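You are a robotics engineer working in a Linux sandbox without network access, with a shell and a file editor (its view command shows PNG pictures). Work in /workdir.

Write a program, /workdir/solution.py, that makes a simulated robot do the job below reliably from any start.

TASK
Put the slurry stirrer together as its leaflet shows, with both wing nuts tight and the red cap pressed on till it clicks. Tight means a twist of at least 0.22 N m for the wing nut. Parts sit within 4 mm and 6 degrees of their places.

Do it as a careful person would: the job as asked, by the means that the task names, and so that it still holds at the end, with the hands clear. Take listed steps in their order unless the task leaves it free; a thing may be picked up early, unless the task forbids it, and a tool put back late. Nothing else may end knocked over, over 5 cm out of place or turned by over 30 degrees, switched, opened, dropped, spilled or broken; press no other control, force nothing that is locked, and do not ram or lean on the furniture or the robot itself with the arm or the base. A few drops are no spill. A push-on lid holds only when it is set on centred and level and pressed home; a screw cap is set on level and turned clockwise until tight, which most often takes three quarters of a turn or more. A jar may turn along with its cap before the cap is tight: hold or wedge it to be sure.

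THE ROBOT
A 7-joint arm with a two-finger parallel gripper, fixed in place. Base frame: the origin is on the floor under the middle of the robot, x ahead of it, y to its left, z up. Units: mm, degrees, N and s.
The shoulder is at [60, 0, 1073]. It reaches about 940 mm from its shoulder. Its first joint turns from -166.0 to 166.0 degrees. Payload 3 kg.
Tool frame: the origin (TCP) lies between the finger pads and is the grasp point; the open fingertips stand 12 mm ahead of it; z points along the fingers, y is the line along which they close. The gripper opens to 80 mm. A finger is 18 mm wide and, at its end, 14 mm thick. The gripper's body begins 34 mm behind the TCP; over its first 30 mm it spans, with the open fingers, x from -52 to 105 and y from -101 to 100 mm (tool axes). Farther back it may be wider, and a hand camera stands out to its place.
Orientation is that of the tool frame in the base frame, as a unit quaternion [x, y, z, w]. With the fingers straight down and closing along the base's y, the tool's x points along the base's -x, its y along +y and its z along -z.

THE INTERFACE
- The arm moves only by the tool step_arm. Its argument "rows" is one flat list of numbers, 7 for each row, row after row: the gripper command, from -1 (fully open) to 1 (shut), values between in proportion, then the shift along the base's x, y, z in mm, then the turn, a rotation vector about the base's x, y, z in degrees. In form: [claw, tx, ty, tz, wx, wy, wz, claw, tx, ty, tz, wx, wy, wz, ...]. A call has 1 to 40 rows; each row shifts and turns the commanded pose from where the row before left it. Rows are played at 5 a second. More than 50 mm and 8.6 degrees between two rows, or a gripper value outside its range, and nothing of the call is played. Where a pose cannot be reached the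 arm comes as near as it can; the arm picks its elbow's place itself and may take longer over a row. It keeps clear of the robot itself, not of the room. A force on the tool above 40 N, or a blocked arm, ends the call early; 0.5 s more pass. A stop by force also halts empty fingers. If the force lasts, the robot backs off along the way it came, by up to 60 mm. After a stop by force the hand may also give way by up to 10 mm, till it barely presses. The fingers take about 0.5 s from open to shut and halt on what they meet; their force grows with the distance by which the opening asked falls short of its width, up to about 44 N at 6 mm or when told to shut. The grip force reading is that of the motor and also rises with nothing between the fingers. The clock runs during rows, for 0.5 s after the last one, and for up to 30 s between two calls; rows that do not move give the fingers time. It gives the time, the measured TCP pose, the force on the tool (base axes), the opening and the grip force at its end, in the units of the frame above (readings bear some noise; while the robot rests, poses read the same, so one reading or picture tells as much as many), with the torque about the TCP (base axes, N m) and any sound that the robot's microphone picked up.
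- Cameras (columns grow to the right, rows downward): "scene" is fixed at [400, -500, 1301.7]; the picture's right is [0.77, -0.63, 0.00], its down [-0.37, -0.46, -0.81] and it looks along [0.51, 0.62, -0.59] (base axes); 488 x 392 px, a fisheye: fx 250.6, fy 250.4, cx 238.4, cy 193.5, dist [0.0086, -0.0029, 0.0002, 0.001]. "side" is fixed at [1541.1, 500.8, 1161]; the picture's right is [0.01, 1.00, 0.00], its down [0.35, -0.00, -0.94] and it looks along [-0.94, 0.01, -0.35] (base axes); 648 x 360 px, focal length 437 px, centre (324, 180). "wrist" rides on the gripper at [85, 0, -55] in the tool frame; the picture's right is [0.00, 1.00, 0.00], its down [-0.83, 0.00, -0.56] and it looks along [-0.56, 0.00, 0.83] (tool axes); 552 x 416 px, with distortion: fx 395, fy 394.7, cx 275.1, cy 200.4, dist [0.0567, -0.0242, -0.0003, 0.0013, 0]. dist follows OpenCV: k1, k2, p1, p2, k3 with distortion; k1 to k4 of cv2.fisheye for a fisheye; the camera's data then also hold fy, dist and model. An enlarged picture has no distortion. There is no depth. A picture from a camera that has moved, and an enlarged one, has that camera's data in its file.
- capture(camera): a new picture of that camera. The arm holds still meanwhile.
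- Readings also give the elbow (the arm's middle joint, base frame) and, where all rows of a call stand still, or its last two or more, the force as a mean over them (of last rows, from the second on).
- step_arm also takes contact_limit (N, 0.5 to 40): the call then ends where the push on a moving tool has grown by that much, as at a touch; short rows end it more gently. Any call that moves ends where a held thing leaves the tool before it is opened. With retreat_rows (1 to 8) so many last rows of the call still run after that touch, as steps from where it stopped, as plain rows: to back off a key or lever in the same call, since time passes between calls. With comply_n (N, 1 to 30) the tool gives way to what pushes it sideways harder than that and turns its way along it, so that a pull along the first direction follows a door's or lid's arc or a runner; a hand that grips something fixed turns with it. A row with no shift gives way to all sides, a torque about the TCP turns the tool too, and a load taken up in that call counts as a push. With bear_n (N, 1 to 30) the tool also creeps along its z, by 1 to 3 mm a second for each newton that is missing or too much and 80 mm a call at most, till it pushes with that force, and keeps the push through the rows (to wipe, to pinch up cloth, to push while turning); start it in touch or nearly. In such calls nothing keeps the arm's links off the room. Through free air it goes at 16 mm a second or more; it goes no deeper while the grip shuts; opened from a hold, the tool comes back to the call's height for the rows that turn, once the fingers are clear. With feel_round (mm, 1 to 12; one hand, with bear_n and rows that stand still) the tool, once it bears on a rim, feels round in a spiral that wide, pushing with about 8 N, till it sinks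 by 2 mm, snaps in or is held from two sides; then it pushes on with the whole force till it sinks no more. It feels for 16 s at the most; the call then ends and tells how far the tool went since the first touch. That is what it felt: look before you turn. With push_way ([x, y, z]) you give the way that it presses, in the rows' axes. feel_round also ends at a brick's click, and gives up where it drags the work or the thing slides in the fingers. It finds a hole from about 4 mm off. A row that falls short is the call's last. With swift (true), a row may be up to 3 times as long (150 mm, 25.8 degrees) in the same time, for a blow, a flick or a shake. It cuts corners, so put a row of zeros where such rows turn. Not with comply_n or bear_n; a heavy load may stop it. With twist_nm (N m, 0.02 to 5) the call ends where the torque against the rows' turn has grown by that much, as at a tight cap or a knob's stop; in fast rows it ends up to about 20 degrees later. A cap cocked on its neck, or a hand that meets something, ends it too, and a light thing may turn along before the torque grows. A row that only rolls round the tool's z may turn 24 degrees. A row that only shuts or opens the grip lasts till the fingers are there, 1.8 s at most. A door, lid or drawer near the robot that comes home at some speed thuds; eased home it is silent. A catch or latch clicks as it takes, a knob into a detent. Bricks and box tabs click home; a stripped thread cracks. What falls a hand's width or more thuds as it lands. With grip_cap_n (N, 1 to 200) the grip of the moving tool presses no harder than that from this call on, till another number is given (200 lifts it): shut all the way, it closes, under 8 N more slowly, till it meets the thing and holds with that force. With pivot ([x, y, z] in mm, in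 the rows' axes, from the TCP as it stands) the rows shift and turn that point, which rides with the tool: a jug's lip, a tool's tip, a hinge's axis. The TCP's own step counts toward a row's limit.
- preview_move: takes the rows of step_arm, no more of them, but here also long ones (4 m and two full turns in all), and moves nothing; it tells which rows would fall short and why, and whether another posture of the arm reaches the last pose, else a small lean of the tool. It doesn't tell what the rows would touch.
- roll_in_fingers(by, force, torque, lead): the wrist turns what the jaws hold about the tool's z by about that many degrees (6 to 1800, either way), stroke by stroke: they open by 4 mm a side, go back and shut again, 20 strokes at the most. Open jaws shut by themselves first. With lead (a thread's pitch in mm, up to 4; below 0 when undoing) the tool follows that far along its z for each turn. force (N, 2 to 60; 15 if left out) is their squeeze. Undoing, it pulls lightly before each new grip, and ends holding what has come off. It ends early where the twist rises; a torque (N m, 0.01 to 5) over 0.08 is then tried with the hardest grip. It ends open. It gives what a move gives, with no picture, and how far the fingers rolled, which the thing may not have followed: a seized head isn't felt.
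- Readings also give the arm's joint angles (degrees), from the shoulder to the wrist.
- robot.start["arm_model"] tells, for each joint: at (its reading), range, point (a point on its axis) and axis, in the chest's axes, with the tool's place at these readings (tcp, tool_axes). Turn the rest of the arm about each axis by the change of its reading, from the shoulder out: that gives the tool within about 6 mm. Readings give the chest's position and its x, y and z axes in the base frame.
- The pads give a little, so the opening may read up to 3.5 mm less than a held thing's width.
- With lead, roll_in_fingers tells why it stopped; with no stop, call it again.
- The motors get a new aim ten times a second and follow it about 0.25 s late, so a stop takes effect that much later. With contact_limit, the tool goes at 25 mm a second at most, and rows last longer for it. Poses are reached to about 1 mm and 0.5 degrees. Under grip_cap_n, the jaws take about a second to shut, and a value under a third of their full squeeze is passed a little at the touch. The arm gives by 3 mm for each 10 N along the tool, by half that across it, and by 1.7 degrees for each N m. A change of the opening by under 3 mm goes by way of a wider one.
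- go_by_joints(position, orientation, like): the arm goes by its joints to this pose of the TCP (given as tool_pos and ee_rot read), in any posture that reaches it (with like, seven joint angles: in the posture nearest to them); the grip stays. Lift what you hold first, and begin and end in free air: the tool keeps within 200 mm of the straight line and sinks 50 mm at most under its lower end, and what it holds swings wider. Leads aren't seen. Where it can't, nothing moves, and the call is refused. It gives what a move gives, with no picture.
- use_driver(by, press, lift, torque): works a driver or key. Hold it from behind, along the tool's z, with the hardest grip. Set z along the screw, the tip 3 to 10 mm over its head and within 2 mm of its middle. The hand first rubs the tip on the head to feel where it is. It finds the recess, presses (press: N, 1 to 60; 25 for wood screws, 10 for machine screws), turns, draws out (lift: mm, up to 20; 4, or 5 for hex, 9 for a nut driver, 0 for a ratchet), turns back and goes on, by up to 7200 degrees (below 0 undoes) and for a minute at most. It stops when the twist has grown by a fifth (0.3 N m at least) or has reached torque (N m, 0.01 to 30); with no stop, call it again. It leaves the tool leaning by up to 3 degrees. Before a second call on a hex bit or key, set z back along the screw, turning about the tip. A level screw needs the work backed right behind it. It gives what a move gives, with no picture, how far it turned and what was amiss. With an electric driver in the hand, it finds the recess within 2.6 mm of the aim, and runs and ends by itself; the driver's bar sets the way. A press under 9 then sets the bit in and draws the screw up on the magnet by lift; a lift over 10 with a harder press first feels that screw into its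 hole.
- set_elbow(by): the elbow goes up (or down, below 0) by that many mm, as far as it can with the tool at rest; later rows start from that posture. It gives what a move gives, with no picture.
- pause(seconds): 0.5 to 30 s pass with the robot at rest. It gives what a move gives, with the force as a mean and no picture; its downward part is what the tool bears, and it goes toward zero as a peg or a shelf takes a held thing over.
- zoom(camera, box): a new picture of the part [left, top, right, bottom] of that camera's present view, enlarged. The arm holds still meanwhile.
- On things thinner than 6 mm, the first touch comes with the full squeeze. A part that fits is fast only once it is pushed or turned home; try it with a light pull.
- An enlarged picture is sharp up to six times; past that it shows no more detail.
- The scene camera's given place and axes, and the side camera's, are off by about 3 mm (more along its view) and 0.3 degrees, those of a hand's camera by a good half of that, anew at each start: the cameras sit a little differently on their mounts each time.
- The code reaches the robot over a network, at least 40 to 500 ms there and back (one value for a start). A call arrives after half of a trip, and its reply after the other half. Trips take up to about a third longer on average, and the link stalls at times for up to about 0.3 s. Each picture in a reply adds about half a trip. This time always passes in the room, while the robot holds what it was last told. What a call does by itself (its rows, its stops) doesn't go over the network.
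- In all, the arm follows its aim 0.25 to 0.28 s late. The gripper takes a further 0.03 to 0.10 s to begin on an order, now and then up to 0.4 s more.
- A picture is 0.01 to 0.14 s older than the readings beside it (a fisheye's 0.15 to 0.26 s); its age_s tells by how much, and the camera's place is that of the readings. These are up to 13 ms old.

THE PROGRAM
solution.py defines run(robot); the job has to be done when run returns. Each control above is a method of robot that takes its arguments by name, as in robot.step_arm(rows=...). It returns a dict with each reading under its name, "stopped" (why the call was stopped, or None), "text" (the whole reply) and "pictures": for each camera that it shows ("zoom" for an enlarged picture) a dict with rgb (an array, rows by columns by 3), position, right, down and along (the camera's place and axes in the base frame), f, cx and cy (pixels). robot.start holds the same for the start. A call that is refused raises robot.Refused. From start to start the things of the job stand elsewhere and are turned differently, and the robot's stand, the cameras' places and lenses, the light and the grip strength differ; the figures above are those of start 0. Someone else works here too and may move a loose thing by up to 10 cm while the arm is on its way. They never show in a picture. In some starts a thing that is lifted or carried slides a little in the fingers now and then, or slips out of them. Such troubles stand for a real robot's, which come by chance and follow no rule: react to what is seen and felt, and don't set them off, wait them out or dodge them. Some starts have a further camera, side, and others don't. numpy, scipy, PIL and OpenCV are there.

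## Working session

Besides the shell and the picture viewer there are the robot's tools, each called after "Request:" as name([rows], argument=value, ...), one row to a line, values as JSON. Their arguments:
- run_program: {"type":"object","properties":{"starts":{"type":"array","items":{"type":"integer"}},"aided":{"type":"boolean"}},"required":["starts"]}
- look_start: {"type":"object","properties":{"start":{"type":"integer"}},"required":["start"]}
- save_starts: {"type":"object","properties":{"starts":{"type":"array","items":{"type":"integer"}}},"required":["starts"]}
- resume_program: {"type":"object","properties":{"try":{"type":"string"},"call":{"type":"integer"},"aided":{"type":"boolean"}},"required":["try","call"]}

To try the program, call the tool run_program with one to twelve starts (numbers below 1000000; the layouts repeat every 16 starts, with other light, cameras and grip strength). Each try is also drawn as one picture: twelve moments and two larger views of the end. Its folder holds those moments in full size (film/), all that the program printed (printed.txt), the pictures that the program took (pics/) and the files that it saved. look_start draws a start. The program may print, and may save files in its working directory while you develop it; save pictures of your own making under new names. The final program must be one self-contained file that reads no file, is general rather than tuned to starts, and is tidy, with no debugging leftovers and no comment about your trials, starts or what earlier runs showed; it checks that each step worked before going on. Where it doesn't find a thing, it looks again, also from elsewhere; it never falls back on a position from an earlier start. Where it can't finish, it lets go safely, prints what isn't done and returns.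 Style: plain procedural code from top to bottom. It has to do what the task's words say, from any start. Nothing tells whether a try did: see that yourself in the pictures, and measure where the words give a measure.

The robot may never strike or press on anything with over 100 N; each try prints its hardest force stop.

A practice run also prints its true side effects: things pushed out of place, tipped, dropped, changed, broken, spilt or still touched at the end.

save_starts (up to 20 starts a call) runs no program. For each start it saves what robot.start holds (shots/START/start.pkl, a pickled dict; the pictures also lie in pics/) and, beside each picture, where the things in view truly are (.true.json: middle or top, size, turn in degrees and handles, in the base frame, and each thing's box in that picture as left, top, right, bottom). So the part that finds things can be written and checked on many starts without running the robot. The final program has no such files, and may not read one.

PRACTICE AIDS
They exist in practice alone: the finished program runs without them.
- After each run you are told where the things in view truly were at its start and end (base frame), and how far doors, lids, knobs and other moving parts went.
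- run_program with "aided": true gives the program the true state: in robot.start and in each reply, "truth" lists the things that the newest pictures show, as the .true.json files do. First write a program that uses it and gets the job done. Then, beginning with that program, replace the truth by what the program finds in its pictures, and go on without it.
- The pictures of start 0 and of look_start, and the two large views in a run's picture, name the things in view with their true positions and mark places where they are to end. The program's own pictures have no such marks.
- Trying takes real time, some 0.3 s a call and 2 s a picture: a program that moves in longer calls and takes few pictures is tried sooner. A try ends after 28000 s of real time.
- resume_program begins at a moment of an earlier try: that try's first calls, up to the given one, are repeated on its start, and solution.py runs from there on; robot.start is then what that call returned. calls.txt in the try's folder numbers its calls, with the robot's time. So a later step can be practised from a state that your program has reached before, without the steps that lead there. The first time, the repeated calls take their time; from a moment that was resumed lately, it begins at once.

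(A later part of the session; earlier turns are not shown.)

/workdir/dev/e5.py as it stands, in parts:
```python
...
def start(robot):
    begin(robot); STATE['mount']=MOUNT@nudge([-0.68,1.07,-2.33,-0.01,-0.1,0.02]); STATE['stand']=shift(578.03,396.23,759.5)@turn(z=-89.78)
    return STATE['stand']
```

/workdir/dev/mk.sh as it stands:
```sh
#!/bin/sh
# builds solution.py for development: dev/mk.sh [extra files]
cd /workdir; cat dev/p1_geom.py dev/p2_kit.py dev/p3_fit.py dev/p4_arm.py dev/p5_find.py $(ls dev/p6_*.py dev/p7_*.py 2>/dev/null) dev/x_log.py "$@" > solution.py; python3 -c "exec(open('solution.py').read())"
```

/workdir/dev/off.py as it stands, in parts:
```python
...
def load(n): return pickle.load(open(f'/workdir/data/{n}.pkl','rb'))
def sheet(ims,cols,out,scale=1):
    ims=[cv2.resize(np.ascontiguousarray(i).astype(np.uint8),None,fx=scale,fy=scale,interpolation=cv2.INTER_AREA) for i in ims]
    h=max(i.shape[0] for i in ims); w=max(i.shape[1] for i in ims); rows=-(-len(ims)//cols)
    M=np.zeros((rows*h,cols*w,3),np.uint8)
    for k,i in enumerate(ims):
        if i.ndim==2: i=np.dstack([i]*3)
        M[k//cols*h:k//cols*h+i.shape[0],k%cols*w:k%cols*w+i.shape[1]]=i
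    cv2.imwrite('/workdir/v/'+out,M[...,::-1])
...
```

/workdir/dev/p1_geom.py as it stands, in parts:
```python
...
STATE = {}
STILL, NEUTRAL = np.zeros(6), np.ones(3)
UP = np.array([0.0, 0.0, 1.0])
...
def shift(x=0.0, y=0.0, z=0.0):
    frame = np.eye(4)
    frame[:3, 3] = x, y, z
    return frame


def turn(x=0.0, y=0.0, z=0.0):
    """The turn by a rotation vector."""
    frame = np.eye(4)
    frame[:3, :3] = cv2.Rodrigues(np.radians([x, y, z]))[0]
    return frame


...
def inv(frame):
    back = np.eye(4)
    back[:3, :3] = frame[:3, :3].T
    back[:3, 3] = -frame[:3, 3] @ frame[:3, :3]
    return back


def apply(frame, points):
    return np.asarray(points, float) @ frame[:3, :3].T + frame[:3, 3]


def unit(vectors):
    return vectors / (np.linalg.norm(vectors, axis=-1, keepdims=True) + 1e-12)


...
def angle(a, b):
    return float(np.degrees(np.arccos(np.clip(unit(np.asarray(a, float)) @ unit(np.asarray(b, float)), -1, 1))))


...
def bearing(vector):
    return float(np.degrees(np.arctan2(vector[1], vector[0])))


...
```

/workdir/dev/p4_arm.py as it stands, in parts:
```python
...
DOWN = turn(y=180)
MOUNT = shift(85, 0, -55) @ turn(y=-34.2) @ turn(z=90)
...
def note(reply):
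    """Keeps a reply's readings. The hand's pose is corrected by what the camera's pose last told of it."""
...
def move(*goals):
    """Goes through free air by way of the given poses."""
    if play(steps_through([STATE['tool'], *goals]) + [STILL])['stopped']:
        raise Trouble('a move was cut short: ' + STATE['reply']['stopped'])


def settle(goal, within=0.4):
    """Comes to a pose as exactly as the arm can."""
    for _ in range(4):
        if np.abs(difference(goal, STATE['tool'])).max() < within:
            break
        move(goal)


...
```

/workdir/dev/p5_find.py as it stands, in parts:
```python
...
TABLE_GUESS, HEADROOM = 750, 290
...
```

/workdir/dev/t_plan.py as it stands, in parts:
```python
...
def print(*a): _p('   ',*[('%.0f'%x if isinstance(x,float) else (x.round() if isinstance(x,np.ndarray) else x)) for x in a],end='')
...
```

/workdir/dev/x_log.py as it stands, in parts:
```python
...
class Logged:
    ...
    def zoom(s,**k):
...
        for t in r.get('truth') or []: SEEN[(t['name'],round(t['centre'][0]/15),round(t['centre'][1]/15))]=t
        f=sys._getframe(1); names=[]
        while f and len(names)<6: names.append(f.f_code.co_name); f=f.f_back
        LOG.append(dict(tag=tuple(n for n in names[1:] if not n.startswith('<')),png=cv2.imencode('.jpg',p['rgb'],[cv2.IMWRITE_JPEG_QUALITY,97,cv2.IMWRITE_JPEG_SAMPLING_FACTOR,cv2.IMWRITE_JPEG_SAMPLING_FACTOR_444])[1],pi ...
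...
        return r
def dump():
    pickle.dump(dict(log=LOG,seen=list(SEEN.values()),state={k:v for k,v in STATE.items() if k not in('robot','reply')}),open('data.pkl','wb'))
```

```bash
cd /workdir; cat dev/p6_plan.py dev/p7_job.py
```

```text
# ---------------------------------------------------------------- choosing holds and places

SPARE = 14


def burden(tool, width, maps):
    """What speaks against a pose of the hand with its jaws that far open: infinite if it cannot be had."""
    hand = body(tool)
    if strain(tool) > 0.97 or hand[:, 2].min() < STATE['floor'] + 3:
        return np.inf
    room, finger_room = clearance(hand, maps), clearance(apply(tool, fingers(round(width))['points']), maps)
    if not room or not finger_room:
        return np.inf
    return 120 / room + 30 / finger_room + 30 * strain(tool)


def holds(name):
    """The ways to take a part as it lies, the best first: (cost, the part's pose in the hand, width)."""
    pose = STATE['poses'][name]
    points = apply(pose, KIT[name]['model']['points'])
    maps, own, found = obstacles(without=name), relief(points, (2,)), []
    for point, ahead, headings, width, askew, cost in KIT[name]['holds']:
        tips = fingers(round(width + SPARE))['points']
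        for heading, lean in itertools.product(headings, np.arange(-180, 180, 7.5)):
            square = pose @ shift(*point) @ turn(z=heading) @ DOWN @ turn(y=lean)
            if square[2, 2] > -0.6:
                continue
            slope = np.degrees(np.arcsin(square[2, 1]))
            for ease in {0} | ({min(askew, abs(slope)) * share for share in (0.5, 1)} if abs(slope) > 6 else {0}):
                axis = square[:3, :3].T @ unit(np.cross(UP, square[:3, 1]))
                tool = square @ turn(*axis * ease * np.sign(slope)) @ shift(z=-ahead)
                lift = max(0, points[:, 2].min() + 1.5 - apply(tool, tips)[:, 2].min())
                tool = shift(z=lift) @ tool
                if lift < 8 and clearance(apply(tool, np.concatenate([tips, PALM])), own):
                    again = sum(angle(tool[:3, 0], old[:3, 0]) + angle(tool[:3, 2], old[:3, 2]) < 25
                                for old in STATE['blocked'])
                    total = cost + burden(tool, width + SPARE, maps) + 0.3 * angle(tool[:3, 2], -UP) + 0.3 * ease
                    found.append((total + 2 * lift + 40 * again, inv(tool) @ pose, width))
    return sorted((hold for hold in found if hold[0] < np.inf), key=lambda hold: hold[0])


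def seat_of(name, heading=0, base=None):
    """The pose in which a part is to be let go; base is the pose of the part that it goes on."""
    under, tip, depth, _ = KIT[name]['seat']
    base = STATE['poses'][under] if base is None else base
    return shift(*(apply(base, tip) - depth * UP)) @ turn(z=bearing(base[:3, 0]) + heading)


def best_seat(name, grip, width, maps):
    """The best heading for putting a part on with this grip, and its cost."""
    lean = angle(grip[:3, 2], -UP)
    options = [(np.inf, 0)]
    if lean < (5 if 'nut' in name else 26):
        for heading in KIT[name]['seat'][3]:
            tool = seat_of(name, heading) @ inv(grip)
            if 'nut' not in name or 80 < roll(tool) <= 110:
                options.append((burden(tool, width + SPARE, maps) + 0.3 * lean + 0.01 * abs(roll(tool)), heading))
    return min(options)


def best_rest(name, grip, width, maps, tilt=0):
    """The best pose for setting a part down with this grip so that it ends upright, or nearer to that, and its cost."""
    model, tips = KIT[name]['model'], fingers(round(width + SPARE))['points']
    axis = unit(inv(grip)[:3, 1] * [1, 1, 0])
    best = (np.inf, None)
    for left in (0, 10, -10, 20, -20, 28, -28) + ((80, -80, 95, -95) if tilt > 125 else ()):
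        pose = laid(model, turn(*axis * left)[2, :3])
        tool = pose @ inv(grip)
        if tool[2, 2] > -0.6 or apply(tool, tips)[:, 2].min() < -0.5:
            continue
        for flat, heading in itertools.product(STATE['flats'], range(0, 360, 30)):
            goal = shift(*flat) @ turn(z=heading) @ pose
            cost = 0.8 * abs(left) + 0.3 * angle(tool[:3, 2], -UP)
            room = cost < best[0] and clearance(apply(goal, model['points'][::9]), maps)
            if room:
                cost += 200 / room + burden(goal @ inv(grip), width + SPARE, maps)
                best = min(best, (cost, goal), key=lambda option: option[0])
    return best


def choose_hold(name):
    """A hold with which the part can be put on, or else be set down somewhere better: its pose in the hand, width."""
    pose, maps, options = STATE['poses'][name], obstacles(without=name), []
    for cost, grip, width in holds(name):
        if len(options) > 8 and cost > sorted(option[0] for option in options)[8]:
            break
        onward, heading = best_seat(name, grip, width, maps)
        goal = seat_of(name, heading)
        if onward == np.inf and sum(option[0] < cost + 45 for option in options) < 4:
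            onward, goal = best_rest(name, grip, width, maps, angle(pose[:3, 2], UP))
            onward += 30
        if onward < np.inf:
            options.append((cost + onward, grip, width, goal))
    for total, grip, width, goal in sorted(options, key=lambda option: option[0])[:15]:
        if in_reach(pose @ inv(grip)) and in_reach(goal @ inv(grip)):
            print(name, 'hold', width, 'cost', total, 'of', len(options), 'pick', attitude(pose @ inv(grip)), 'place', attitude(goal @ inv(grip)), 'at', apply(inv(STATE['poses']['stand']), goal[:3, 3]))  # DEV
            return grip, width
    raise Trouble('there is no room to take hold of it')


# ---------------------------------------------------------------- taking, carrying and putting on

PITCH, TIGHT = 1.25, 0.33
SEARCH = [np.zeros(3)] + [apply(turn(z=a), [r, 0, 0]) for r in (1.6, 3.2) for a in (0, 180, 60, 240, 120, 300)]


def track(name, pose, views, spread, axes=np.eye(4), turns=()):
    """Finds a part near a pose; if it isn't right there, then also shifted in the picture and turned as listed."""
    model = KIT[name]['model']
    tries = [refine(model, pose, views, spread, [name], axes)]
    if tries[0][1] < 0.45:
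        middle = shift(*apply(pose, model['points'].mean(0))) @ shift(*-axes[:3, 3]) @ axes
        starts = [pose] + [middle @ turn(*change) @ inv(middle) @ pose for change in turns]
        tries += [refine(model, start, views, spread, [name], axes)
                  for start in slide_to_edges(model, starts, views[0])[:4]]
    return max(tries, key=lambda item: item[1])


def check_grip():
    """Measures how the held part sits in the fingers; gives the view that showed it."""
    name = STATE['held']
    pose = STATE['tool'] @ STATE['grip']
    view = look(apply(pose, KIT[name]['model']['points']), 6)
    turns = [change * size for change in np.eye(3) for size in (-20, -10, 10, 20)]
    pose, score = track(name, view['tool'] @ STATE['grip'], [view], (3, 2, 3, 5, 8, 5), view['tool'], turns)
    print(name, 'in hand', difference(inv(view['tool']) @ pose, STATE['grip']), 'score', score)  # DEV
    if score < 0.25:
        raise Trouble('it does not sit in the fingers as it should')
    STATE['grip'] = inv(view['tool']) @ pose


def take(name):
    """Picks a part up, after a last look at it from just above."""
    grip, width = choose_hold(name)
    jaws(width + SPARE)
    pose = STATE['poses'][name]
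    travel(shift(z=55) @ pose @ inv(grip))
    view = look(apply(pose, KIT[name]['model']['points']))
    seen, score = track(name, pose, [view], (5, 5, 1, 2, 2, 5))
    change = difference(seen, pose)
    print(name, 'before the grasp', change, 'score', score)  # DEV
    if score < 0.3 or np.abs(change).max() > 8:
        raise Trouble('it is no longer where it was')
    STATE['poses'][name] = seen
    tool = seen @ inv(grip)
    STATE['blocked'].append(tool)
    settle(shift(z=55) @ tool, 0.8)
    if np.abs(difference(shift(z=55) @ tool, STATE['tool'])).max() > 3:
        raise Trouble('the arm does not reach it this way')
    short = feel_to(tool)
    if STATE['reply']['stopped']:
        if short > 10:
            raise Trouble('the hand met something on its way down')
        play([[0, 0, 1, 0, 0, 0]])
    reading = jaws()
    print(name, 'grasp short', short, 'width', reading, 'of', width, 'force', STATE['reply']['gripper_force'], STATE['reply']['ft_force'])  # DEV
    if not width - 5 < reading < width + 3:
        raise Trouble('the fingers did not close on it as they should')
    STATE['blocked'].pop()
    grip = inv(STATE['tool']) @ STATE['poses'].pop(name)
    STATE.update(held=name, grip=grip)
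    move(shift(z=30) @ STATE['tool'])
    check_grip()


def let_go():
    """Opens the jaws a little and lifts the hand clear."""
    name, STATE['held'] = STATE['held'], None
    if name:
        STATE['poses'][name] = STATE['tool'] @ STATE['grip']
    jaws(STATE['reply']['grip_width'] + SPARE)
    move(shift(z=60) @ STATE['tool'])


def set_down():
    """Stands the held part on a free, flat spot; gives that spot."""
    name, grip = STATE['held'], STATE['grip']
    for tilt in (0, 180):
        cost, goal = best_rest(name, grip, STATE['reply']['grip_width'], obstacles(), tilt)
        if goal is not None:
            travel(shift(z=30) @ goal @ inv(grip))
            break
    short = feel_to(shift(z=-150) @ STATE['tool'], 4)
    print(name, 'set down; cost', cost, 'lowest', apply(STATE['tool'] @ grip, KIT[name]['model']['points'])[:, 2].min() - STATE['floor'])  # DEV
    let_go()
    return apply(STATE['poses'].pop(name), KIT[name]['model']['points']).mean(0)


def aim(name, heading):
    """Hovers over a part's seat and measures both the grip and the seat; gives the hand's pose for the seated part."""
    under, tip, depth, _ = KIT[name]['seat']
    travel(shift(z=depth + 20) @ seat_of(name, heading) @ inv(STATE['grip']))
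    check_grip()
    base = STATE['poses'][under]
    if name != 'bowl':
        near = KIT[under]['model']['points'] if name in ('paddle', 'bar') else [tip, np.subtract(tip, 25 * UP)]
        seen, score = refine(KIT[under]['model'], base, [look(apply(base, near))], (2, 2, 0.3, 0.1, 0.1, 1), [under])
        print(name, 'base', under, difference(seat_of(name, heading, seen), seat_of(name, heading)), 'score', score)  # DEV
        if score < 0.22:
            raise Trouble(f'the {under} is no longer where it was')
        base = seen
    return seat_of(name, heading, base) @ inv(STATE['grip'])


def insert(name, heading):
    """Lowers the held part on to its seat, feeling round for the way in where it catches."""
    depth = KIT[name]['seat'][2]
    for _ in range(2):
        tool = aim(name, heading)
        settle(shift(z=depth + 5) @ tool)
        for offset in SEARCH:
            goal = shift(*offset) @ tool
            if offset.any():
                move(shift(z=STATE['tool'][2, 3] + 3 - goal[2, 3]) @ goal)
            short = feel_to(shift(z=-4) @ goal) - 4
            print(name, 'insert', offset[:2], 'short', short, 'off', difference(STATE['tool'], tool)[:2], STATE['reply']['ft_force'])  # DEV
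            if not STATE['reply']['stopped']:
                break
            if short < 2.5:
                return
        move(shift(z=depth + 20 + tool[2, 3] - STATE['tool'][2, 3]) @ STATE['tool'])
    raise Trouble('it does not go on')


def steady():
    """The force along z and the torque about z, as means over a moment of rest."""
    replies = [note(STATE['robot'].pause(seconds=0.5)) for _ in range(3)]
    return np.mean([[reply['ft_force'][2], reply['ft_torque'][2]] for reply in replies], axis=0)


def screwing(degrees, rows):
    """Steps that turn clockwise about the vertical and follow the thread down."""
    return [[0, 0, -PITCH * degrees / 360 / rows, 0, 0, -degrees / rows]] * rows


def start_thread():
    """Turns the held nut half round on its stud; tells whether the thread then holds against a light pull."""
    pivot = (STATE['tool'] @ STATE['grip'] - STATE['tool'])[:3, 3]
    play([[0, 0, -1.5, 0, 0, 0]])
    play(screwing(180, 24), pivot=[float(number) for number in pivot], twist_nm=0.25)
    if STATE['reply']['stopped']:
        return False
    pull = play([[0, 0, 2, 0, 0, 0]] * 2 + [STILL] * 3)['mean force'][2]
    play([[0, 0, -2.5, 0, 0, 0]])
    print('thread pull', pull)  # DEV
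    return pull < -2


def run_down(name):
    """Screws a started nut down by half turns, holding it across its wings, until it meets the bar."""
    nut = STATE['tool'] @ STATE['grip']
    STATE['held'] = None
    jaws(42 + SPARE)
    tools = [shift(*nut[:3, 3]) @ turn(z=bearing(nut[:3, 0]) + a) @ shift(z=19) @ DOWN for a in (90, 270)]
    tool = min(tools, key=lambda pose: abs(roll(pose) - 60))
    move(tool)
    settle(tool)
    for stroke in range(15):
        width = jaws()
        if not 37 < width < 45:
            raise Trouble('the fingers lost the nut')
        stopped = play(screwing(180, 8 if stroke < 8 else 20), twist_nm=0.15)['stopped']
        print('stroke', stroke, 'w', width, difference(STATE['tool'], tool)[:3], STATE['reply']['ft_force'], STATE['reply']['ft_torque'])  # DEV
        if stopped and tighten():
            return
        jaws(42 + SPARE)
        back = roll(tool) - roll(STATE['tool'])
        if back > 90:
            play([[0, 0, 0, 0, 0, 22.5]] * 8)
    raise Trouble('the nut does not come down on the bar')


def tighten():
    """Turns a nut on by small steps, pushing down a little; tells whether it got tight."""
    play([[0, 0, -3, 0, 0, 0]])
    twist = 0
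    for step in range(14):
        play(screwing(4, 1))
        force, twist = steady()
        print('   tighten', step, force, twist, STATE['reply']['grip_width'])  # DEV
        if twist >= TIGHT or (step > 4 and twist < 0.08):
            break
    play([[0, 0, 3, 0, 0, 0]])
    return twist >= TIGHT


def press_cap():
    """Presses the held cap down until it clicks."""
    pushed = 0
    while pushed < 21:
        pushed += 1.5
        reply = play([[0, 0, -1.5, 0, 0, 0], STILL, STILL])
        clicked = any(sound in reply['text'].partition('heard')[2] for sound in ('snap', 'click'))
        if clicked or reply['stopped'] or reply['ft_force'][2] > 28:
            break
    if clicked:
        pushed += 2
        play([[0, 0, -2, 0, 0, 0], STILL])
    print('cap pressed', pushed, reply['ft_force'])  # DEV
    play([[0, 0, pushed, 0, 0, 0]])
    if not clicked:
        raise Trouble('it did not click')


# ---------------------------------------------------------------- checking, and the job as a whole


def inspect(name):
    """Looks over the stirrer from two sides, measures its parts anew, and gives the named part's pose if it is there."""
    stand, model, views, near = STATE['poses']['stand'], KIT[name]['model'], [], []
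    pose = STATE['poses'].setdefault(name, seat_of(name))
    for side in (1, -1):
        other = camera_of(views[0])[:3, 2] if views else None
        if go_and_face(apply(stand, 70 * UP), 320, stand[:3, :3] @ [0.35 * side, 0.6, -1], other=other):
            views.append(look(apply(stand, STAND['points']), 20))
            near.append(look(apply(pose, model['points']), 15))
    seen, score = refine(STAND, stand, views, (5, 5, 0.1, 0.01, 0.01, 3), ['stand'])
    print('stand', difference(seen, stand), 'score', score)  # DEV
    if score < 0.3:
        STATE['poses'].pop(name)
        find_stand()
        raise Trouble('the stand has moved')
    put_stand(seen)
    for part in STATE['seats']:
        found, score = refine(KIT[part]['model'], STATE['poses'][part], views, (2, 2, 0.5, 1, 1, 3), [part])
        print('   ', part, difference(found, STATE['poses'][part]), 'score', score)  # DEV
        if score > 0.3:
            STATE['poses'][part], STATE['seats'][part] = found, inv(seen) @ found
    pose, score = track(name, pose, near, (3, 3, 3, 4, 4, 6), turns=[a * UP for a in range(10, 360, 10)])
    print(name, 'inspected at', apply(inv(seen), pose[:3, 3]), 'tilt', angle(pose[:3, 2], UP), 'yaw', bearing((inv(seen) @ pose)[:3, 0]), 'score', score)  # DEV
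    STATE['poses'].pop(name)
    return pose if score > 0.3 else None


def in_place(name, pose):
    """Whether a part sits where the leaflet has it."""
    x, height = {'bowl': (0, 11.8), 'paddle': (0, 15.5), 'bar': (0, 97), 'first nut': (-POST_X, 111),
                 'second nut': (POST_X, 111), 'crank': (0, 113.5), 'cap': (0, 129.5)}[name]
    offset = apply(inv(STATE['poses']['stand']), pose[:3, 3]) - [x, 0, height]
    return np.linalg.norm(offset) < 3.5 and angle(pose[:3, 2], UP) < 5.5


def put_on(name):
    """One try at a step: takes the part and puts it on, unless it must first be stood up somewhere better."""
    if name not in STATE['poses']:
        survey([name])
    if name not in STATE['poses']:
        raise Trouble('it is nowhere to be seen')
    take(name)
    cost, heading = best_seat(name, STATE['grip'], STATE['reply']['grip_width'], obstacles())
    if cost == np.inf:
        pose = examine(name, KIT[name]['model'], set_down())
        if pose is not None:
            STATE['poses'][name] = pose
        return False
    insert(name, heading)
    if 'nut' in name:
        if not start_thread():
            raise Trouble('the thread did not catch')
        run_down(name)
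    if name == 'cap':
        press_cap()
    let_go()
    pose = inspect(name)
    if pose is not None:
        STATE['poses'][name] = pose
    if pose is None or not in_place(name, pose):
        return False
    turned = {'bowl': 1e-6, 'paddle': 90}.get(name)
    if turned:
        yaw = bearing((inv(STATE['poses']['stand']) @ pose)[:3, 0])
        pose = STATE['poses'][name] = pose @ turn(z=wrap(yaw, turned) - yaw)
    STATE['seats'][name] = inv(STATE['poses']['stand']) @ pose
    return True


def recover(name):
    """Frees the hand after trouble, so that the part is looked for anew."""
    if STATE['held']:
        move(shift(z=40) @ STATE['tool'])
        set_down()
    else:
        let_go()
    STATE['poses'].pop(name, None)


def assemble():
    find_stand()
    calibrate()
    survey(ORDER)
    for name in ORDER:
        STATE['blocked'] = []
        for _ in range(7):
            try:
                if put_on(name):
                    break
            except Trouble as trouble:
                print(f'The {name}: {trouble}; trying again.')
                recover(name)
        else:
            return
        print('DONE', name)  # DEV


def run(robot):
    STATE.update(robot=robot, mount=MOUNT, bias=np.zeros(6), gains=NEUTRAL, claw=-1.0, held=None, poses={}, seats={},
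                 clutter=np.zeros((0, 3)), floor=TABLE_GUESS, flats=[], blocked=[])
    note(robot.start)
    assemble()
```

```bash
cd /workdir; cat dev/off.py dev/t_plan.py dev/x_log.py dev/x_run.py; ls runs | tail; ls data
```

```text
"""Offline helpers: load(n) -> data with views."""
import pickle,sys,time,os
sys.path.insert(0,'/workdir')
for f in ('p1_geom','p2_kit','p3_fit','p4_arm','p5_find','p6_plan'):
    if os.path.exists(f'/workdir/dev/{f}.py'): exec(compile(open(f'/workdir/dev/{f}.py').read(),f,'exec'))
np.set_printoptions(suppress=True,precision=2,linewidth=200)
STATE.update(mount=MOUNT,held=None,poses={},clutter=np.zeros((0,3)),bias=np.zeros(6))
def view_of(e):
    p=dict(e['pic']); p['rgb']=cv2.imdecode(e['png'],1)
    c=shift(*p['position']); c[:3,:3]=Rotation.from_matrix(np.c_[p['right'],p['down'],p['along']]).as_matrix()
    v=make_view(p,c@inv(MOUNT),e['jaws']); v['raw']=p['rgb']; v['tag']=e['tag']; return v
def load(n): return pickle.load(open(f'/workdir/data/{n}.pkl','rb'))
def sheet(ims,cols,out,scale=1):
    ims=[cv2.resize(np.ascontiguousarray(i).astype(np.uint8),None,fx=scale,fy=scale,interpolation=cv2.INTER_AREA) for i in ims]
    h=max(i.shape[0] for i in ims); w=max(i.shape[1] for i in ims); rows=-(-len(ims)//cols)
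    M=np.zeros((rows*h,cols*w,3),np.uint8)
    for k,i in enumerate(ims):
        if i.ndim==2: i=np.dstack([i]*3)
        M[k//cols*h:k//cols*h+i.shape[0],k%cols*w:k%cols*w+i.shape[1]]=i
    cv2.imwrite('/workdir/v/'+out,M[...,::-1])
def draw(v,model,pose,im=None,col=(0,255,255)):
    im=v['raw'].copy() if im is None else im
    P=inv(camera_of(v))@pose; pts,_=visible_edges(model,P,v,4)
    for u in pixels(v,apply(P,pts)): cv2.circle(im,(int(round(u[0])),int(round(u[1]))),1,col,-1)
    return im
def label(im,t): cv2.putText(im,t,(4,30),0,1.0,(255,255,0),2); return im
def restore(e):
    STATE.update({k:(dict(v) if isinstance(v,dict) else v) for k,v in e['state'].items()})
def run_data(r): return pickle.load(open(f'/workdir/runs/{r}/data.pkl','rb'))
exec(open('/workdir/dev/off.py').read())
POSES=pickle.load(open('/workdir/data/poses.pkl','rb'))
in_reach=lambda g: True
NOM={'bowl':shift(z=11.8),'paddle':shift(z=15.5),'bar':shift(z=97),'first nut':shift(-102,0,111),'second nut':shift(102,0,111),'crank':shift(z=114),'cap':shift(z=129.5)}
_p=print
def print(*a): _p('   ',*[('%.0f'%x if isinstance(x,float) else (x.round() if isinstance(x,np.ndarray) else x)) for x in a],end='')
for n in map(int,sys.argv[1:]):
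    P={}
    for k,p in POSES[n]:
        if k=='nut': k='second nut' if 'first nut' in P else 'first nut'
        P[k]=p
    S=P['stand']; _p('==',n)
    for k,p in P.items():
        low=apply(p,KIT[k]['model']['points'])[:,2].min(); P[k]=shift(z=(759 if low>754 and angle(p[:3,2],UP)<5 else 750)-low)@p
    STATE.update(poses=P,seats={},floor=759,blocked=[],flats=[P[k][:3,3] for k in('bowl','paddle','bar') if angle(P[k][:3,2],UP)<4],clutter=np.concatenate([apply(S,surface([block(-615,-343,-255,165,0,88)],3)),apply(S@shift(571,41)@turn(z=18),surface([block(-210,210,-97,0,0,260)],5))]))
    for name in ORDER:
        t=time.time()
        try: choose_hold(name)
        except Trouble as e: _p('    ',name,'TROUBLE',e,end='')
        _p(' %.1fs'%(time.time()-t))
        P[name]=S@NOM[name]

# ---- development logging
import pickle, sys, time as _time, builtins
np.set_printoptions(suppress=True,precision=2,linewidth=200)
LOG=[]; SEEN={}
def print(*a):
    with open('out.txt','a') as f: f.write('%4d %4.0f '%(getattr(STATE.get('robot'),'n',0),STATE.get('reply',{}).get('time_s',0))+' '.join(('%.2f'%x if isinstance(x,(float,np.floating)) else str(x)) for x in a)+'\n')
class Logged:
    def __init__(s,robot): s.robot=robot; s.start=robot.start; s.n=0
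    def __getattr__(s,n):
        if n!='Refused': s.n+=1
        return getattr(s.robot,n)
    def zoom(s,**k):
        s.n+=1; r=s.robot.zoom(**k); p=r['pictures']['zoom']
        for t in r.get('truth') or []: SEEN[(t['name'],round(t['centre'][0]/15),round(t['centre'][1]/15))]=t
        f=sys._getframe(1); names=[]
        while f and len(names)<6: names.append(f.f_code.co_name); f=f.f_back
        LOG.append(dict(tag=tuple(n for n in names[1:] if not n.startswith('<')),png=cv2.imencode('.jpg',p['rgb'],[cv2.IMWRITE_JPEG_QUALITY,97,cv2.IMWRITE_JPEG_SAMPLING_FACTOR,cv2.IMWRITE_JPEG_SAMPLING_FACTOR_444])[1],pic={a:b for a,b in p.items() if a!='rgb'},jaws=STATE['reply']['grip_width'],t=STATE['reply']['time_s'],truth=r.get('truth'),
            state={k:(dict(STATE[k]) if isinstance(STATE.get(k),dict) else STATE.get(k)) for k in ('poses','seats','held','grip','mount','floor','gains')},n=s.n))
        return r
def dump():
    pickle.dump(dict(log=LOG,seen=list(SEEN.values()),state={k:v for k,v in STATE.items() if k not in('robot','reply')}),open('data.pkl','wb'))

_run=run
def run(robot):
    try: _run(Logged(robot))
    finally:
        for t in STATE.get('reply',{}).get('truth') or []: print(t)
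        dump()
013_start2
013_start3
013_start4
013_start6
013_start7
013_start8
013_start9
014_start0
014_start10
014_start12
1.pkl
11.pkl
12.pkl
13.pkl
14.pkl
15.pkl
2.pkl
3.pkl
4.pkl
5.pkl
6.pkl
7.pkl
8.pkl
9.pkl
poses.pkl
```

View /workdir/start0/pics/000_scene.png

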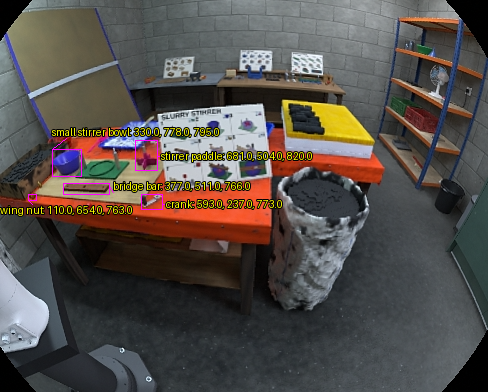

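```bash
cd /workdir; cat > dev/t_list.py <<'E'
exec(open('/workdir/dev/off.py').read())
POSES=pickle.load(open('/workdir/data/poses.pkl','rb'))
for n in sorted(POSES):
    S=[p for k,p in POSES[n] if k=='stand'][0]
    s='%2d stand at %s yaw %.0f | '%(n,S[:2,3].round(),bearing(S[:3,0]))
    for k,p in POSES[n]:
        if k=='stand': continue
        q=inv(S)@p
        s+='%s(%.0f,%.0f,%.0f y%.0f t%.0f) '%(k,*q[:3,3],bearing(q[:3,0]),angle(q[:3,2],UP))
    print(s)
E
python3 dev/t_list.py; time python3 dev/t_plan.py 2 4 6 7 11 13 15
```

```text
 1 stand at [578. 195.] yaw -90 | bar(0,-148,-2 y-178 t0) nut(-43,-233,-10 y163 t1) bowl(-220,8,-2 y90 t0) nut(-314,-109,-1 y-95 t89) paddle(229,100,-1 y96 t0) crank(186,-88,-2 y-10 t1) cap(191,-15,-1 y91 t0) 
 2 stand at [377. 511.] yaw -45 | bar(2,-148,-1 y-178 t0) crank(119,-235,-7 y150 t13) bowl(-222,8,-2 y45 t0) nut(-183,-136,-1 y-159 t0) nut(-247,-202,-2 y-152 t0) paddle(214,28,-1 y110 t0) cap(167,-209,-2 y43 t2) 
 3 stand at [ 511. -306.] yaw -135 | bar(-1,-151,-1 y-178 t1) nut(-80,-224,-7 y-88 t19) cap(107,-240,-10 y133 t2) bowl(-221,4,-3 y135 t0) nut(-295,-139,-1 y-160 t0) paddle(217,104,-1 y143 t0) crank(155,-11,-2 y-42 t1) 
 4 stand at [483. 547.] yaw -45 | bar(2,-150,0 y-178 t0) nut(122,-208,1 y148 t1) cap(17,-210,1 y45 t1) bowl(-222,3,-2 y45 t0) nut(-276,-216,-0 y-176 t1) paddle(221,123,-0 y89 t9) crank(261,-217,2 y-142 t11) 
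 5 stand at [448. 653.] yaw -45 | bar(-1,-149,-2 y-178 t1) cap(-23,-203,-2 y47 t1) bowl(-223,6,-5 y45 t0) nut(-279,-190,-3 y80 t0) nut(-277,-100,-2 y-168 t4) paddle(201,14,-1 y68 t0) crank(245,-87,-1 y-175 t1) 
 6 stand at [342. 617.] yaw -45 | bar(-0,-146,-2 y-178 t1) nut(16,-208,-2 y171 t0) cap(-47,-195,-2 y45 t0) bowl(-247,17,-3 y42 t0) nut(-151,-215,-1 y82 t1) paddle(239,18,-3 y87 t0) crank(268,-81,-2 y-102 t1) 
 7 stand at [483. 476.] yaw -45 | bar(-1,-150,3 y-178 t0) cap(41,-232,-7 y43 t2) bowl(-223,6,3 y45 t0) nut(-152,-230,-7 y-149 t0) nut(-223,-235,-7 y60 t0) paddle(193,89,4 y91 t0) crank(231,-42,3 y119 t1) 
 8 stand at [578. 395.] yaw -90 | bar(-31,-166,-2 y161 t1) crank(116,-104,-3 y-41 t1) bowl(-222,7,-4 y90 t0) nut(-302,-180,-1 y177 t0) nut(-257,-169,-1 y94 t0) paddle(214,49,-2 y154 t0) cap(227,-72,-1 y90 t0) 
 9 stand at [554. 547.] yaw -45 | bar(-32,-202,0 y-163 t1) bowl(-223,5,-2 y45 t0) nut(-297,-164,-1 y68 t1) nut(-289,-224,-2 y-28 t90) paddle(214,25,-2 y110 t0) crank(167,-162,-1 y-146 t1) cap(282,-168,-0 y45 t0) 
11 stand at [483. 547.] yaw -45 | bar(53,-190,-2 y163 t0) nut(-126,-142,-3 y-152 t0) bowl(-223,6,-4 y45 t0) nut(-210,-234,-12 y159 t1) paddle(200,95,-2 y92 t0) crank(346,-185,-9 y176 t10) cap(279,-32,-2 y44 t0) 
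12 stand at [412. 617.] yaw -45 | bar(4,-221,-2 y-178 t15) nut(-2,-147,5 y43 t1) bowl(-221,6,1 y45 t0) nut(-276,-166,4 y83 t1) paddle(216,26,4 y110 t0) crank(268,-79,3 y-98 t1) cap(156,-198,4 y49 t1) 
13 stand at [342. 476.] yaw -45 | bar(-3,-153,-4 y-178 t0) nut(-122,-248,-9 y-167 t1) nut(54,-250,-9 y-177 t1) bowl(-224,2,-5 y45 t1) paddle(225,121,-4 y58 t12) crank(183,-94,-2 y-10 t1) cap(265,-181,-1 y44 t1) 
14 stand at [483. 547.] yaw -45 | bar(-23,-145,1 y160 t0) nut(-74,-239,-7 y-171 t1) bowl(-246,36,-1 y44 t0) nut(-207,-183,0 y167 t0) paddle(242,120,-0 y96 t10) crank(171,5,-0 y-103 t1) cap(274,7,0 y47 t4) 
15 stand at [483. 617.] yaw -45 | bar(46,-198,-1 y163 t1) crank(6,-98,-2 y2 t1) nut(-107,-223,-8 y110 t17) bowl(-237,18,-4 y43 t0) nut(-288,-235,-12 y135 t0) paddle(192,30,-2 y87 t0) cap(281,-91,-2 y45 t0) 
== 2
    bowl hold 8 cost 12 of 46 pick [  0.  -0. 105.] place [  0.   0. 105.] at [ 0. -0. 12.] 1.1s
    paddle hold 12 cost 7 of 45 pick [  0.  -0. 110.] place [ 0. -0. 90.] at [ 0. -0. 15.] 0.9s
     bar TROUBLE there is no room to take hold of it 0.5s
    first nut hold 42 cost 16 of 12 pick [-0. -0. 66.] place [ -0.   0. 195.] at [-102.   -0.  118.] 0.7s
    second nut hold 18 cost 26 of 7 pick [ -0.   0. 163.] place [ -0.   0. 180.] at [102.  -0. 118.] 0.6s
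    crank hold 19 cost 49 of 71 pick [ 10.  -9. 134.] place [ -0.  -0. -15.] at [  0.  -0. 114.] 0.8s
    cap hold 22 cost 18 of 118 pick [ -0.  -2. 193.] place [  0.   0. 105.] at [  0.  -0. 131.] 2.0s
== 4
    bowl hold 8 cost 12 of 34 pick [  0.   0. 105.] place [ 0. -0. 90.] at [ 0.  0. 12.] 0.9s
    paddle hold 12 cost 39 of 32 pick [  5. -13. 209.] place [-19. -11. 120.] at [ 0.  0. 15.] 1.3s
     bar TROUBLE there is no room to take hold of it 0.5s
    first nut hold 18 cost 23 of 10 pick [ -1.   0. 103.] place [ -0.   0. 195.] at [-102.    0.  118.] 0.6s
    second nut hold 18 cost 31 of 8 pick [ -0.   0. 139.] place [  0.   0. 180.] at [102.   0. 118.] 0.7s
    crank hold 22 cost 30 of 87 pick [ 8. -8. -7.] place [  0.   0. 135.] at [  0.   0. 114.] 0.8s
    cap hold 22 cost 18 of 116 pick [-0.  1.  0.] place [ 0. -0. 90.] at [  0.   0. 131.] 1.9s
== 6
    bowl hold 8 cost 25 of 13 pick [ 14.   3. 102.] place [ 14.   4. 105.] at [ 0.  0. 12.] 0.7s
    paddle hold 12 cost 7 of 84 pick [-0.  0. 87.] place [ 0.  0. 90.] at [ 0.  0. 15.] 0.9s
     bar TROUBLE there is no room to take hold of it 0.5s
    first nut hold 42 cost 17 of 11 pick [-0.  0. 36.] place [ -0.   0. 210.] at [-102.    0.  118.] 0.7s
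    second nut hold 42 cost 15 of 14 pick [  0.  -1. 127.] place [  0.   0. 195.] at [102.   0. 118.] 0.7s
    crank hold 19 cost 33 of 76 pick [-1. -0. 18.] place [  0.   0. 120.] at [  0.   0. 114.] 0.8s
    cap hold 22 cost 17 of 111 pick [ 0.  0. 15.] place [  0.   0. 105.] at [  0.   0. 131.] 2.0s
== 7
    bowl hold 8 cost 12 of 48 pick [  0.   0. 105.] place [ 0.  0. 90.] at [-0.  0. 12.] 1.2s
    paddle hold 12 cost 7 of 68 pick [  0.  -0. 181.] place [ 0. -0. 90.] at [-0.  0. 15.] 0.9s
     bar TROUBLE there is no room to take hold of it 0.5s
    first nut hold 42 cost 16 of 15 pick [-0.  0. 76.] place [ -0.   0. 195.] at [-102.    0.  118.] 0.8s
    second nut hold 42 cost 10 of 14 pick [  0.   0. 105.] place [  0.   0. 165.] at [102.   0. 118.] 0.7s
    crank hold 22 cost 31 of 29 pick [ 1.  1. 74.] place [ -0.  -0. -45.] at [ -0.   0. 114.] 0.7s
    cap hold 22 cost 18 of 129 pick [  2.  -1. 103.] place [ 0.  0. 90.] at [ -0.   0. 131.] 2.2s
== 11
    bowl hold 8 cost 13 of 34 pick [ 0. -0.  0.] place [ 0. -0. 90.] at [ 0.  0. 12.] 0.9s
    paddle hold 12 cost 16 of 58 pick [  2.  -7. 197.] place [ -7.  -2. 105.] at [ 0.  0. 15.] 0.8s
    bar hold 38 cost 34 of 18 pick [  6.   4. 118.] place [  5.   5. 135.] at [ 0.  0. 97.] 0.5s
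    first nut hold 18 cost 27 of 13 pick [  0.   0. -17.] place [ -0.   0. 195.] at [-102.    0.  118.] 0.7s
    second nut hold 42 cost 15 of 10 pick [-1.  0. 24.] place [  0.   0. 180.] at [102.   0. 118.] 0.6s
    crank hold 19 cost 39 of 47 pick [  7.   8. -49.] place [  0.   0. 135.] at [  0.   0. 114.] 0.7s
    cap hold 22 cost 20 of 52 pick [-0. -0. 89.] place [ 0.  0. 90.] at [  0.   0. 131.] 1.2s
== 13
    bowl hold 8 cost 12 of 39 pick [ -0.   1. 105.] place [  0.   0. 105.] at [-0.  0. 12.] 0.9s
    paddle hold 12 cost 11 of 48 pick [-10.   6.  58.] place [ 0. -0. 90.] at [-0.  0. 15.] 0.7s
     bar TROUBLE there is no room to take hold of it 0.4s
    first nut hold 42 cost 13 of 11 pick [ -0.   1. 238.] place [  0.   0. 195.] at [-102.    0.  118.] 0.6s
    second nut hold 42 cost 37 of 15 pick [ -1.   1. 228.] place [  0.   0. 180.] at [102.   0. 118.] 0.7s
    crank hold 22 cost 20 of 76 pick [ -1.   1. 125.] place [  0.   0. 135.] at [ -0.   0. 114.] 0.7s
    cap hold 22 cost 15 of 104 pick [-1.  1. -1.] place [  0.   0. 135.] at [ -0.   0. 131.] 1.7s
== 15
    bowl hold 8 cost 46 of 12 pick [ 21.  -7. 253.] place [ -6. -22. 165.] at [ 0.  0. 12.] 0.6s
    paddle hold 12 cost 13 of 45 pick [  0.  -0. 177.] place [ 0. -0. 90.] at [ 0.  0. 15.] 0.8s
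    bar hold 38 cost 43 of 8 pick [  7.   4. 118.] place [  5.   5. 135.] at [ 0.  0. 97.] 0.4s
    first nut hold 18 cost 34 of 15 pick [ 12. -12.  64.] place [  0.   0. 195.] at [-102.    0.  118.] 0.7s
    second nut hold 18 cost 71 of 4 pick [15.  0. 90.] place [  8. -13.  30.] at [  46. -198.    1.] 0.6s
    crank hold 19 cost 75 of 10 pick [21. -4. 77.] place [22. -6. 75.] at [  0.   0. 114.] 0.8s
    cap hold 22 cost 17 of 56 pick [ -0.   0. -30.] place [  0.   0. 105.] at [  0.   0. 131.] 1.1s
real	0m43.867s
user	0m43.372s
sys	0m0.926s
```

```bash
cd /workdir; ls -t v | head -50; ls runs/014_start0 runs/014_start0/film; ls runs | head -40
```

```text
stereo.png
seeds.png
mask.png
search.png
wide.png
starts_wrist.png
a.png
b.png
wrist.png
scene.png
runs/014_start0:
calls.txt
data.pkl
film
film.png
out.txt
pics
printed.txt
solution.py

runs/014_start0/film:
00_0s.png
01_18s.png
02_39s.png
03_58s.png
04_74s.png
05_98s.png
06_111s.png
07_134s.png
08_153s.png
09_172s.png
10_207s.png
11_224s.png
002_start1
004_start1
005_start1
006_start8
007_start8
008_start8
009_start8
010_start8
011_start8
012_start1
012_start12
012_start5
012_start8
013_start10
013_start11
013_start13
013_start14
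013_start15
013_start2
013_start3
013_start4
013_start6
013_start7
013_start8
013_start9
014_start0
014_start10
014_start12
```

```bash
cd /workdir; cat > dev/e8.py <<'E'
def run(robot):
    STATE.update(robot=robot, mount=MOUNT, bias=np.zeros(6), gains=NEUTRAL, claw=-1.0, held=None, poses={}, seats={},
                 clutter=np.zeros((0, 3)), floor=TABLE_GUESS, flats=[], blocked=[])
    note(robot.start)
    cam=robot.start['pictures']['scene']
    c=np.array(cam['position']); al=np.array(cam['along']); h=unit(al*[1,1,0])
    p=c+h*480+[0,0,-90]
    out=[]
    for k,dy in enumerate((90,60,0)):
        goal=shift(*p)@turn(z=bearing(h)+dy)@DOWN
        move(goal); settle(goal)
        R=np.array([cam['right'],cam['down'],cam['along']]); q=R@(apply(goal,[25,0,-50])-c)
        th=np.arctan2(np.hypot(q[0],q[1]),q[2]); u=np.array([cam['cx'],cam['cy']])+cam['f']*th*unit(q[:2])
        r=robot.zoom(camera='scene',box=[int(u[0]-62),int(max(u[1]-50,0)),int(u[0]+62),int(max(u[1]-50,0)+100)])
        out.append((r['pictures']['zoom'],STATE['tool']))
    pickle.dump(out,open('hand.pkl','wb'))
E
dev/mk.sh dev/e8.py
```

```text
(no output)
```

Request:
run_program(starts=[0], aided=true)

```text
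start 0: the program ran to its end; ended at 18 s after 13 calls; force stops 0; side effects: none; picture: runs/015_start0/film.png
truly, at the start (base frame, mm): small stirrer bowl middle [330.0, 778.0, 795.0], turned -45.0 degrees; stirrer paddle middle [681.0, 504.0, 820.0], turned -40.0 degrees; bridge bar middle [377.0, 511.0, 766.0], turned -43.0 degrees; crank middle [593.0, 237.0, 773.0], turned -174.0 degrees; wing nut middle [156.0, 720.0, 772.0], turned 108.0 degrees; wing nut middle [110.0, 654.0, 763.0], turned 165.0 degrees; shaft cap middle [370.0, 379.0, 759.0], turned -88.0 degrees
truly, at the end (base frame, mm): small stirrer bowl middle [330.0, 778.0, 795.0], turned -45.0 degrees; stirrer paddle middle [681.0, 504.0, 820.0], turned -40.0 degrees; bridge bar middle [377.0, 511.0, 766.0], turned -43.0 degrees; crank middle [593.0, 237.0, 773.0], turned -174.0 degrees; wing nut middle [156.0, 720.0, 772.0], turned 108.0 degrees; wing nut middle [110.0, 654.0, 763.0], turned 165.0 degrees; shaft cap middle [370.0, 379.0, 759.0], turned -88.0 degrees
```

```bash
cd /workdir; cat > dev/t_hand.py <<'E'
exec(open('/workdir/dev/off.py').read())
out=pickle.load(open('/workdir/runs/015_start0/hand.pkl','rb'))
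ims=[]
for p,tool in out:
    c=shift(*p['position']); c[:3,:3]=np.c_[p['right'],p['down'],p['along']]
    im=cv2.resize(p['rgb'],None,fx=2,fy=2,interpolation=cv2.INTER_CUBIC)
    def px(q):
        s=apply(inv(c)@tool,q); return (2*(np.array([p['cx'],p['cy']])+p['f']*s[:2]/s[2])).astype(int)
    for x in range(-60,121,20):
        for z in range(-100,21,20):
            u=px([x,0,z]); cv2.circle(im,tuple(map(int,u)),2,(255,255,0) if x and z else (255,0,0),-1)
    ims.append(im)
sheet(ims[:2],2,'hand.png',0.9)
E
python3 dev/t_hand.py
```

```text
(no output)
```

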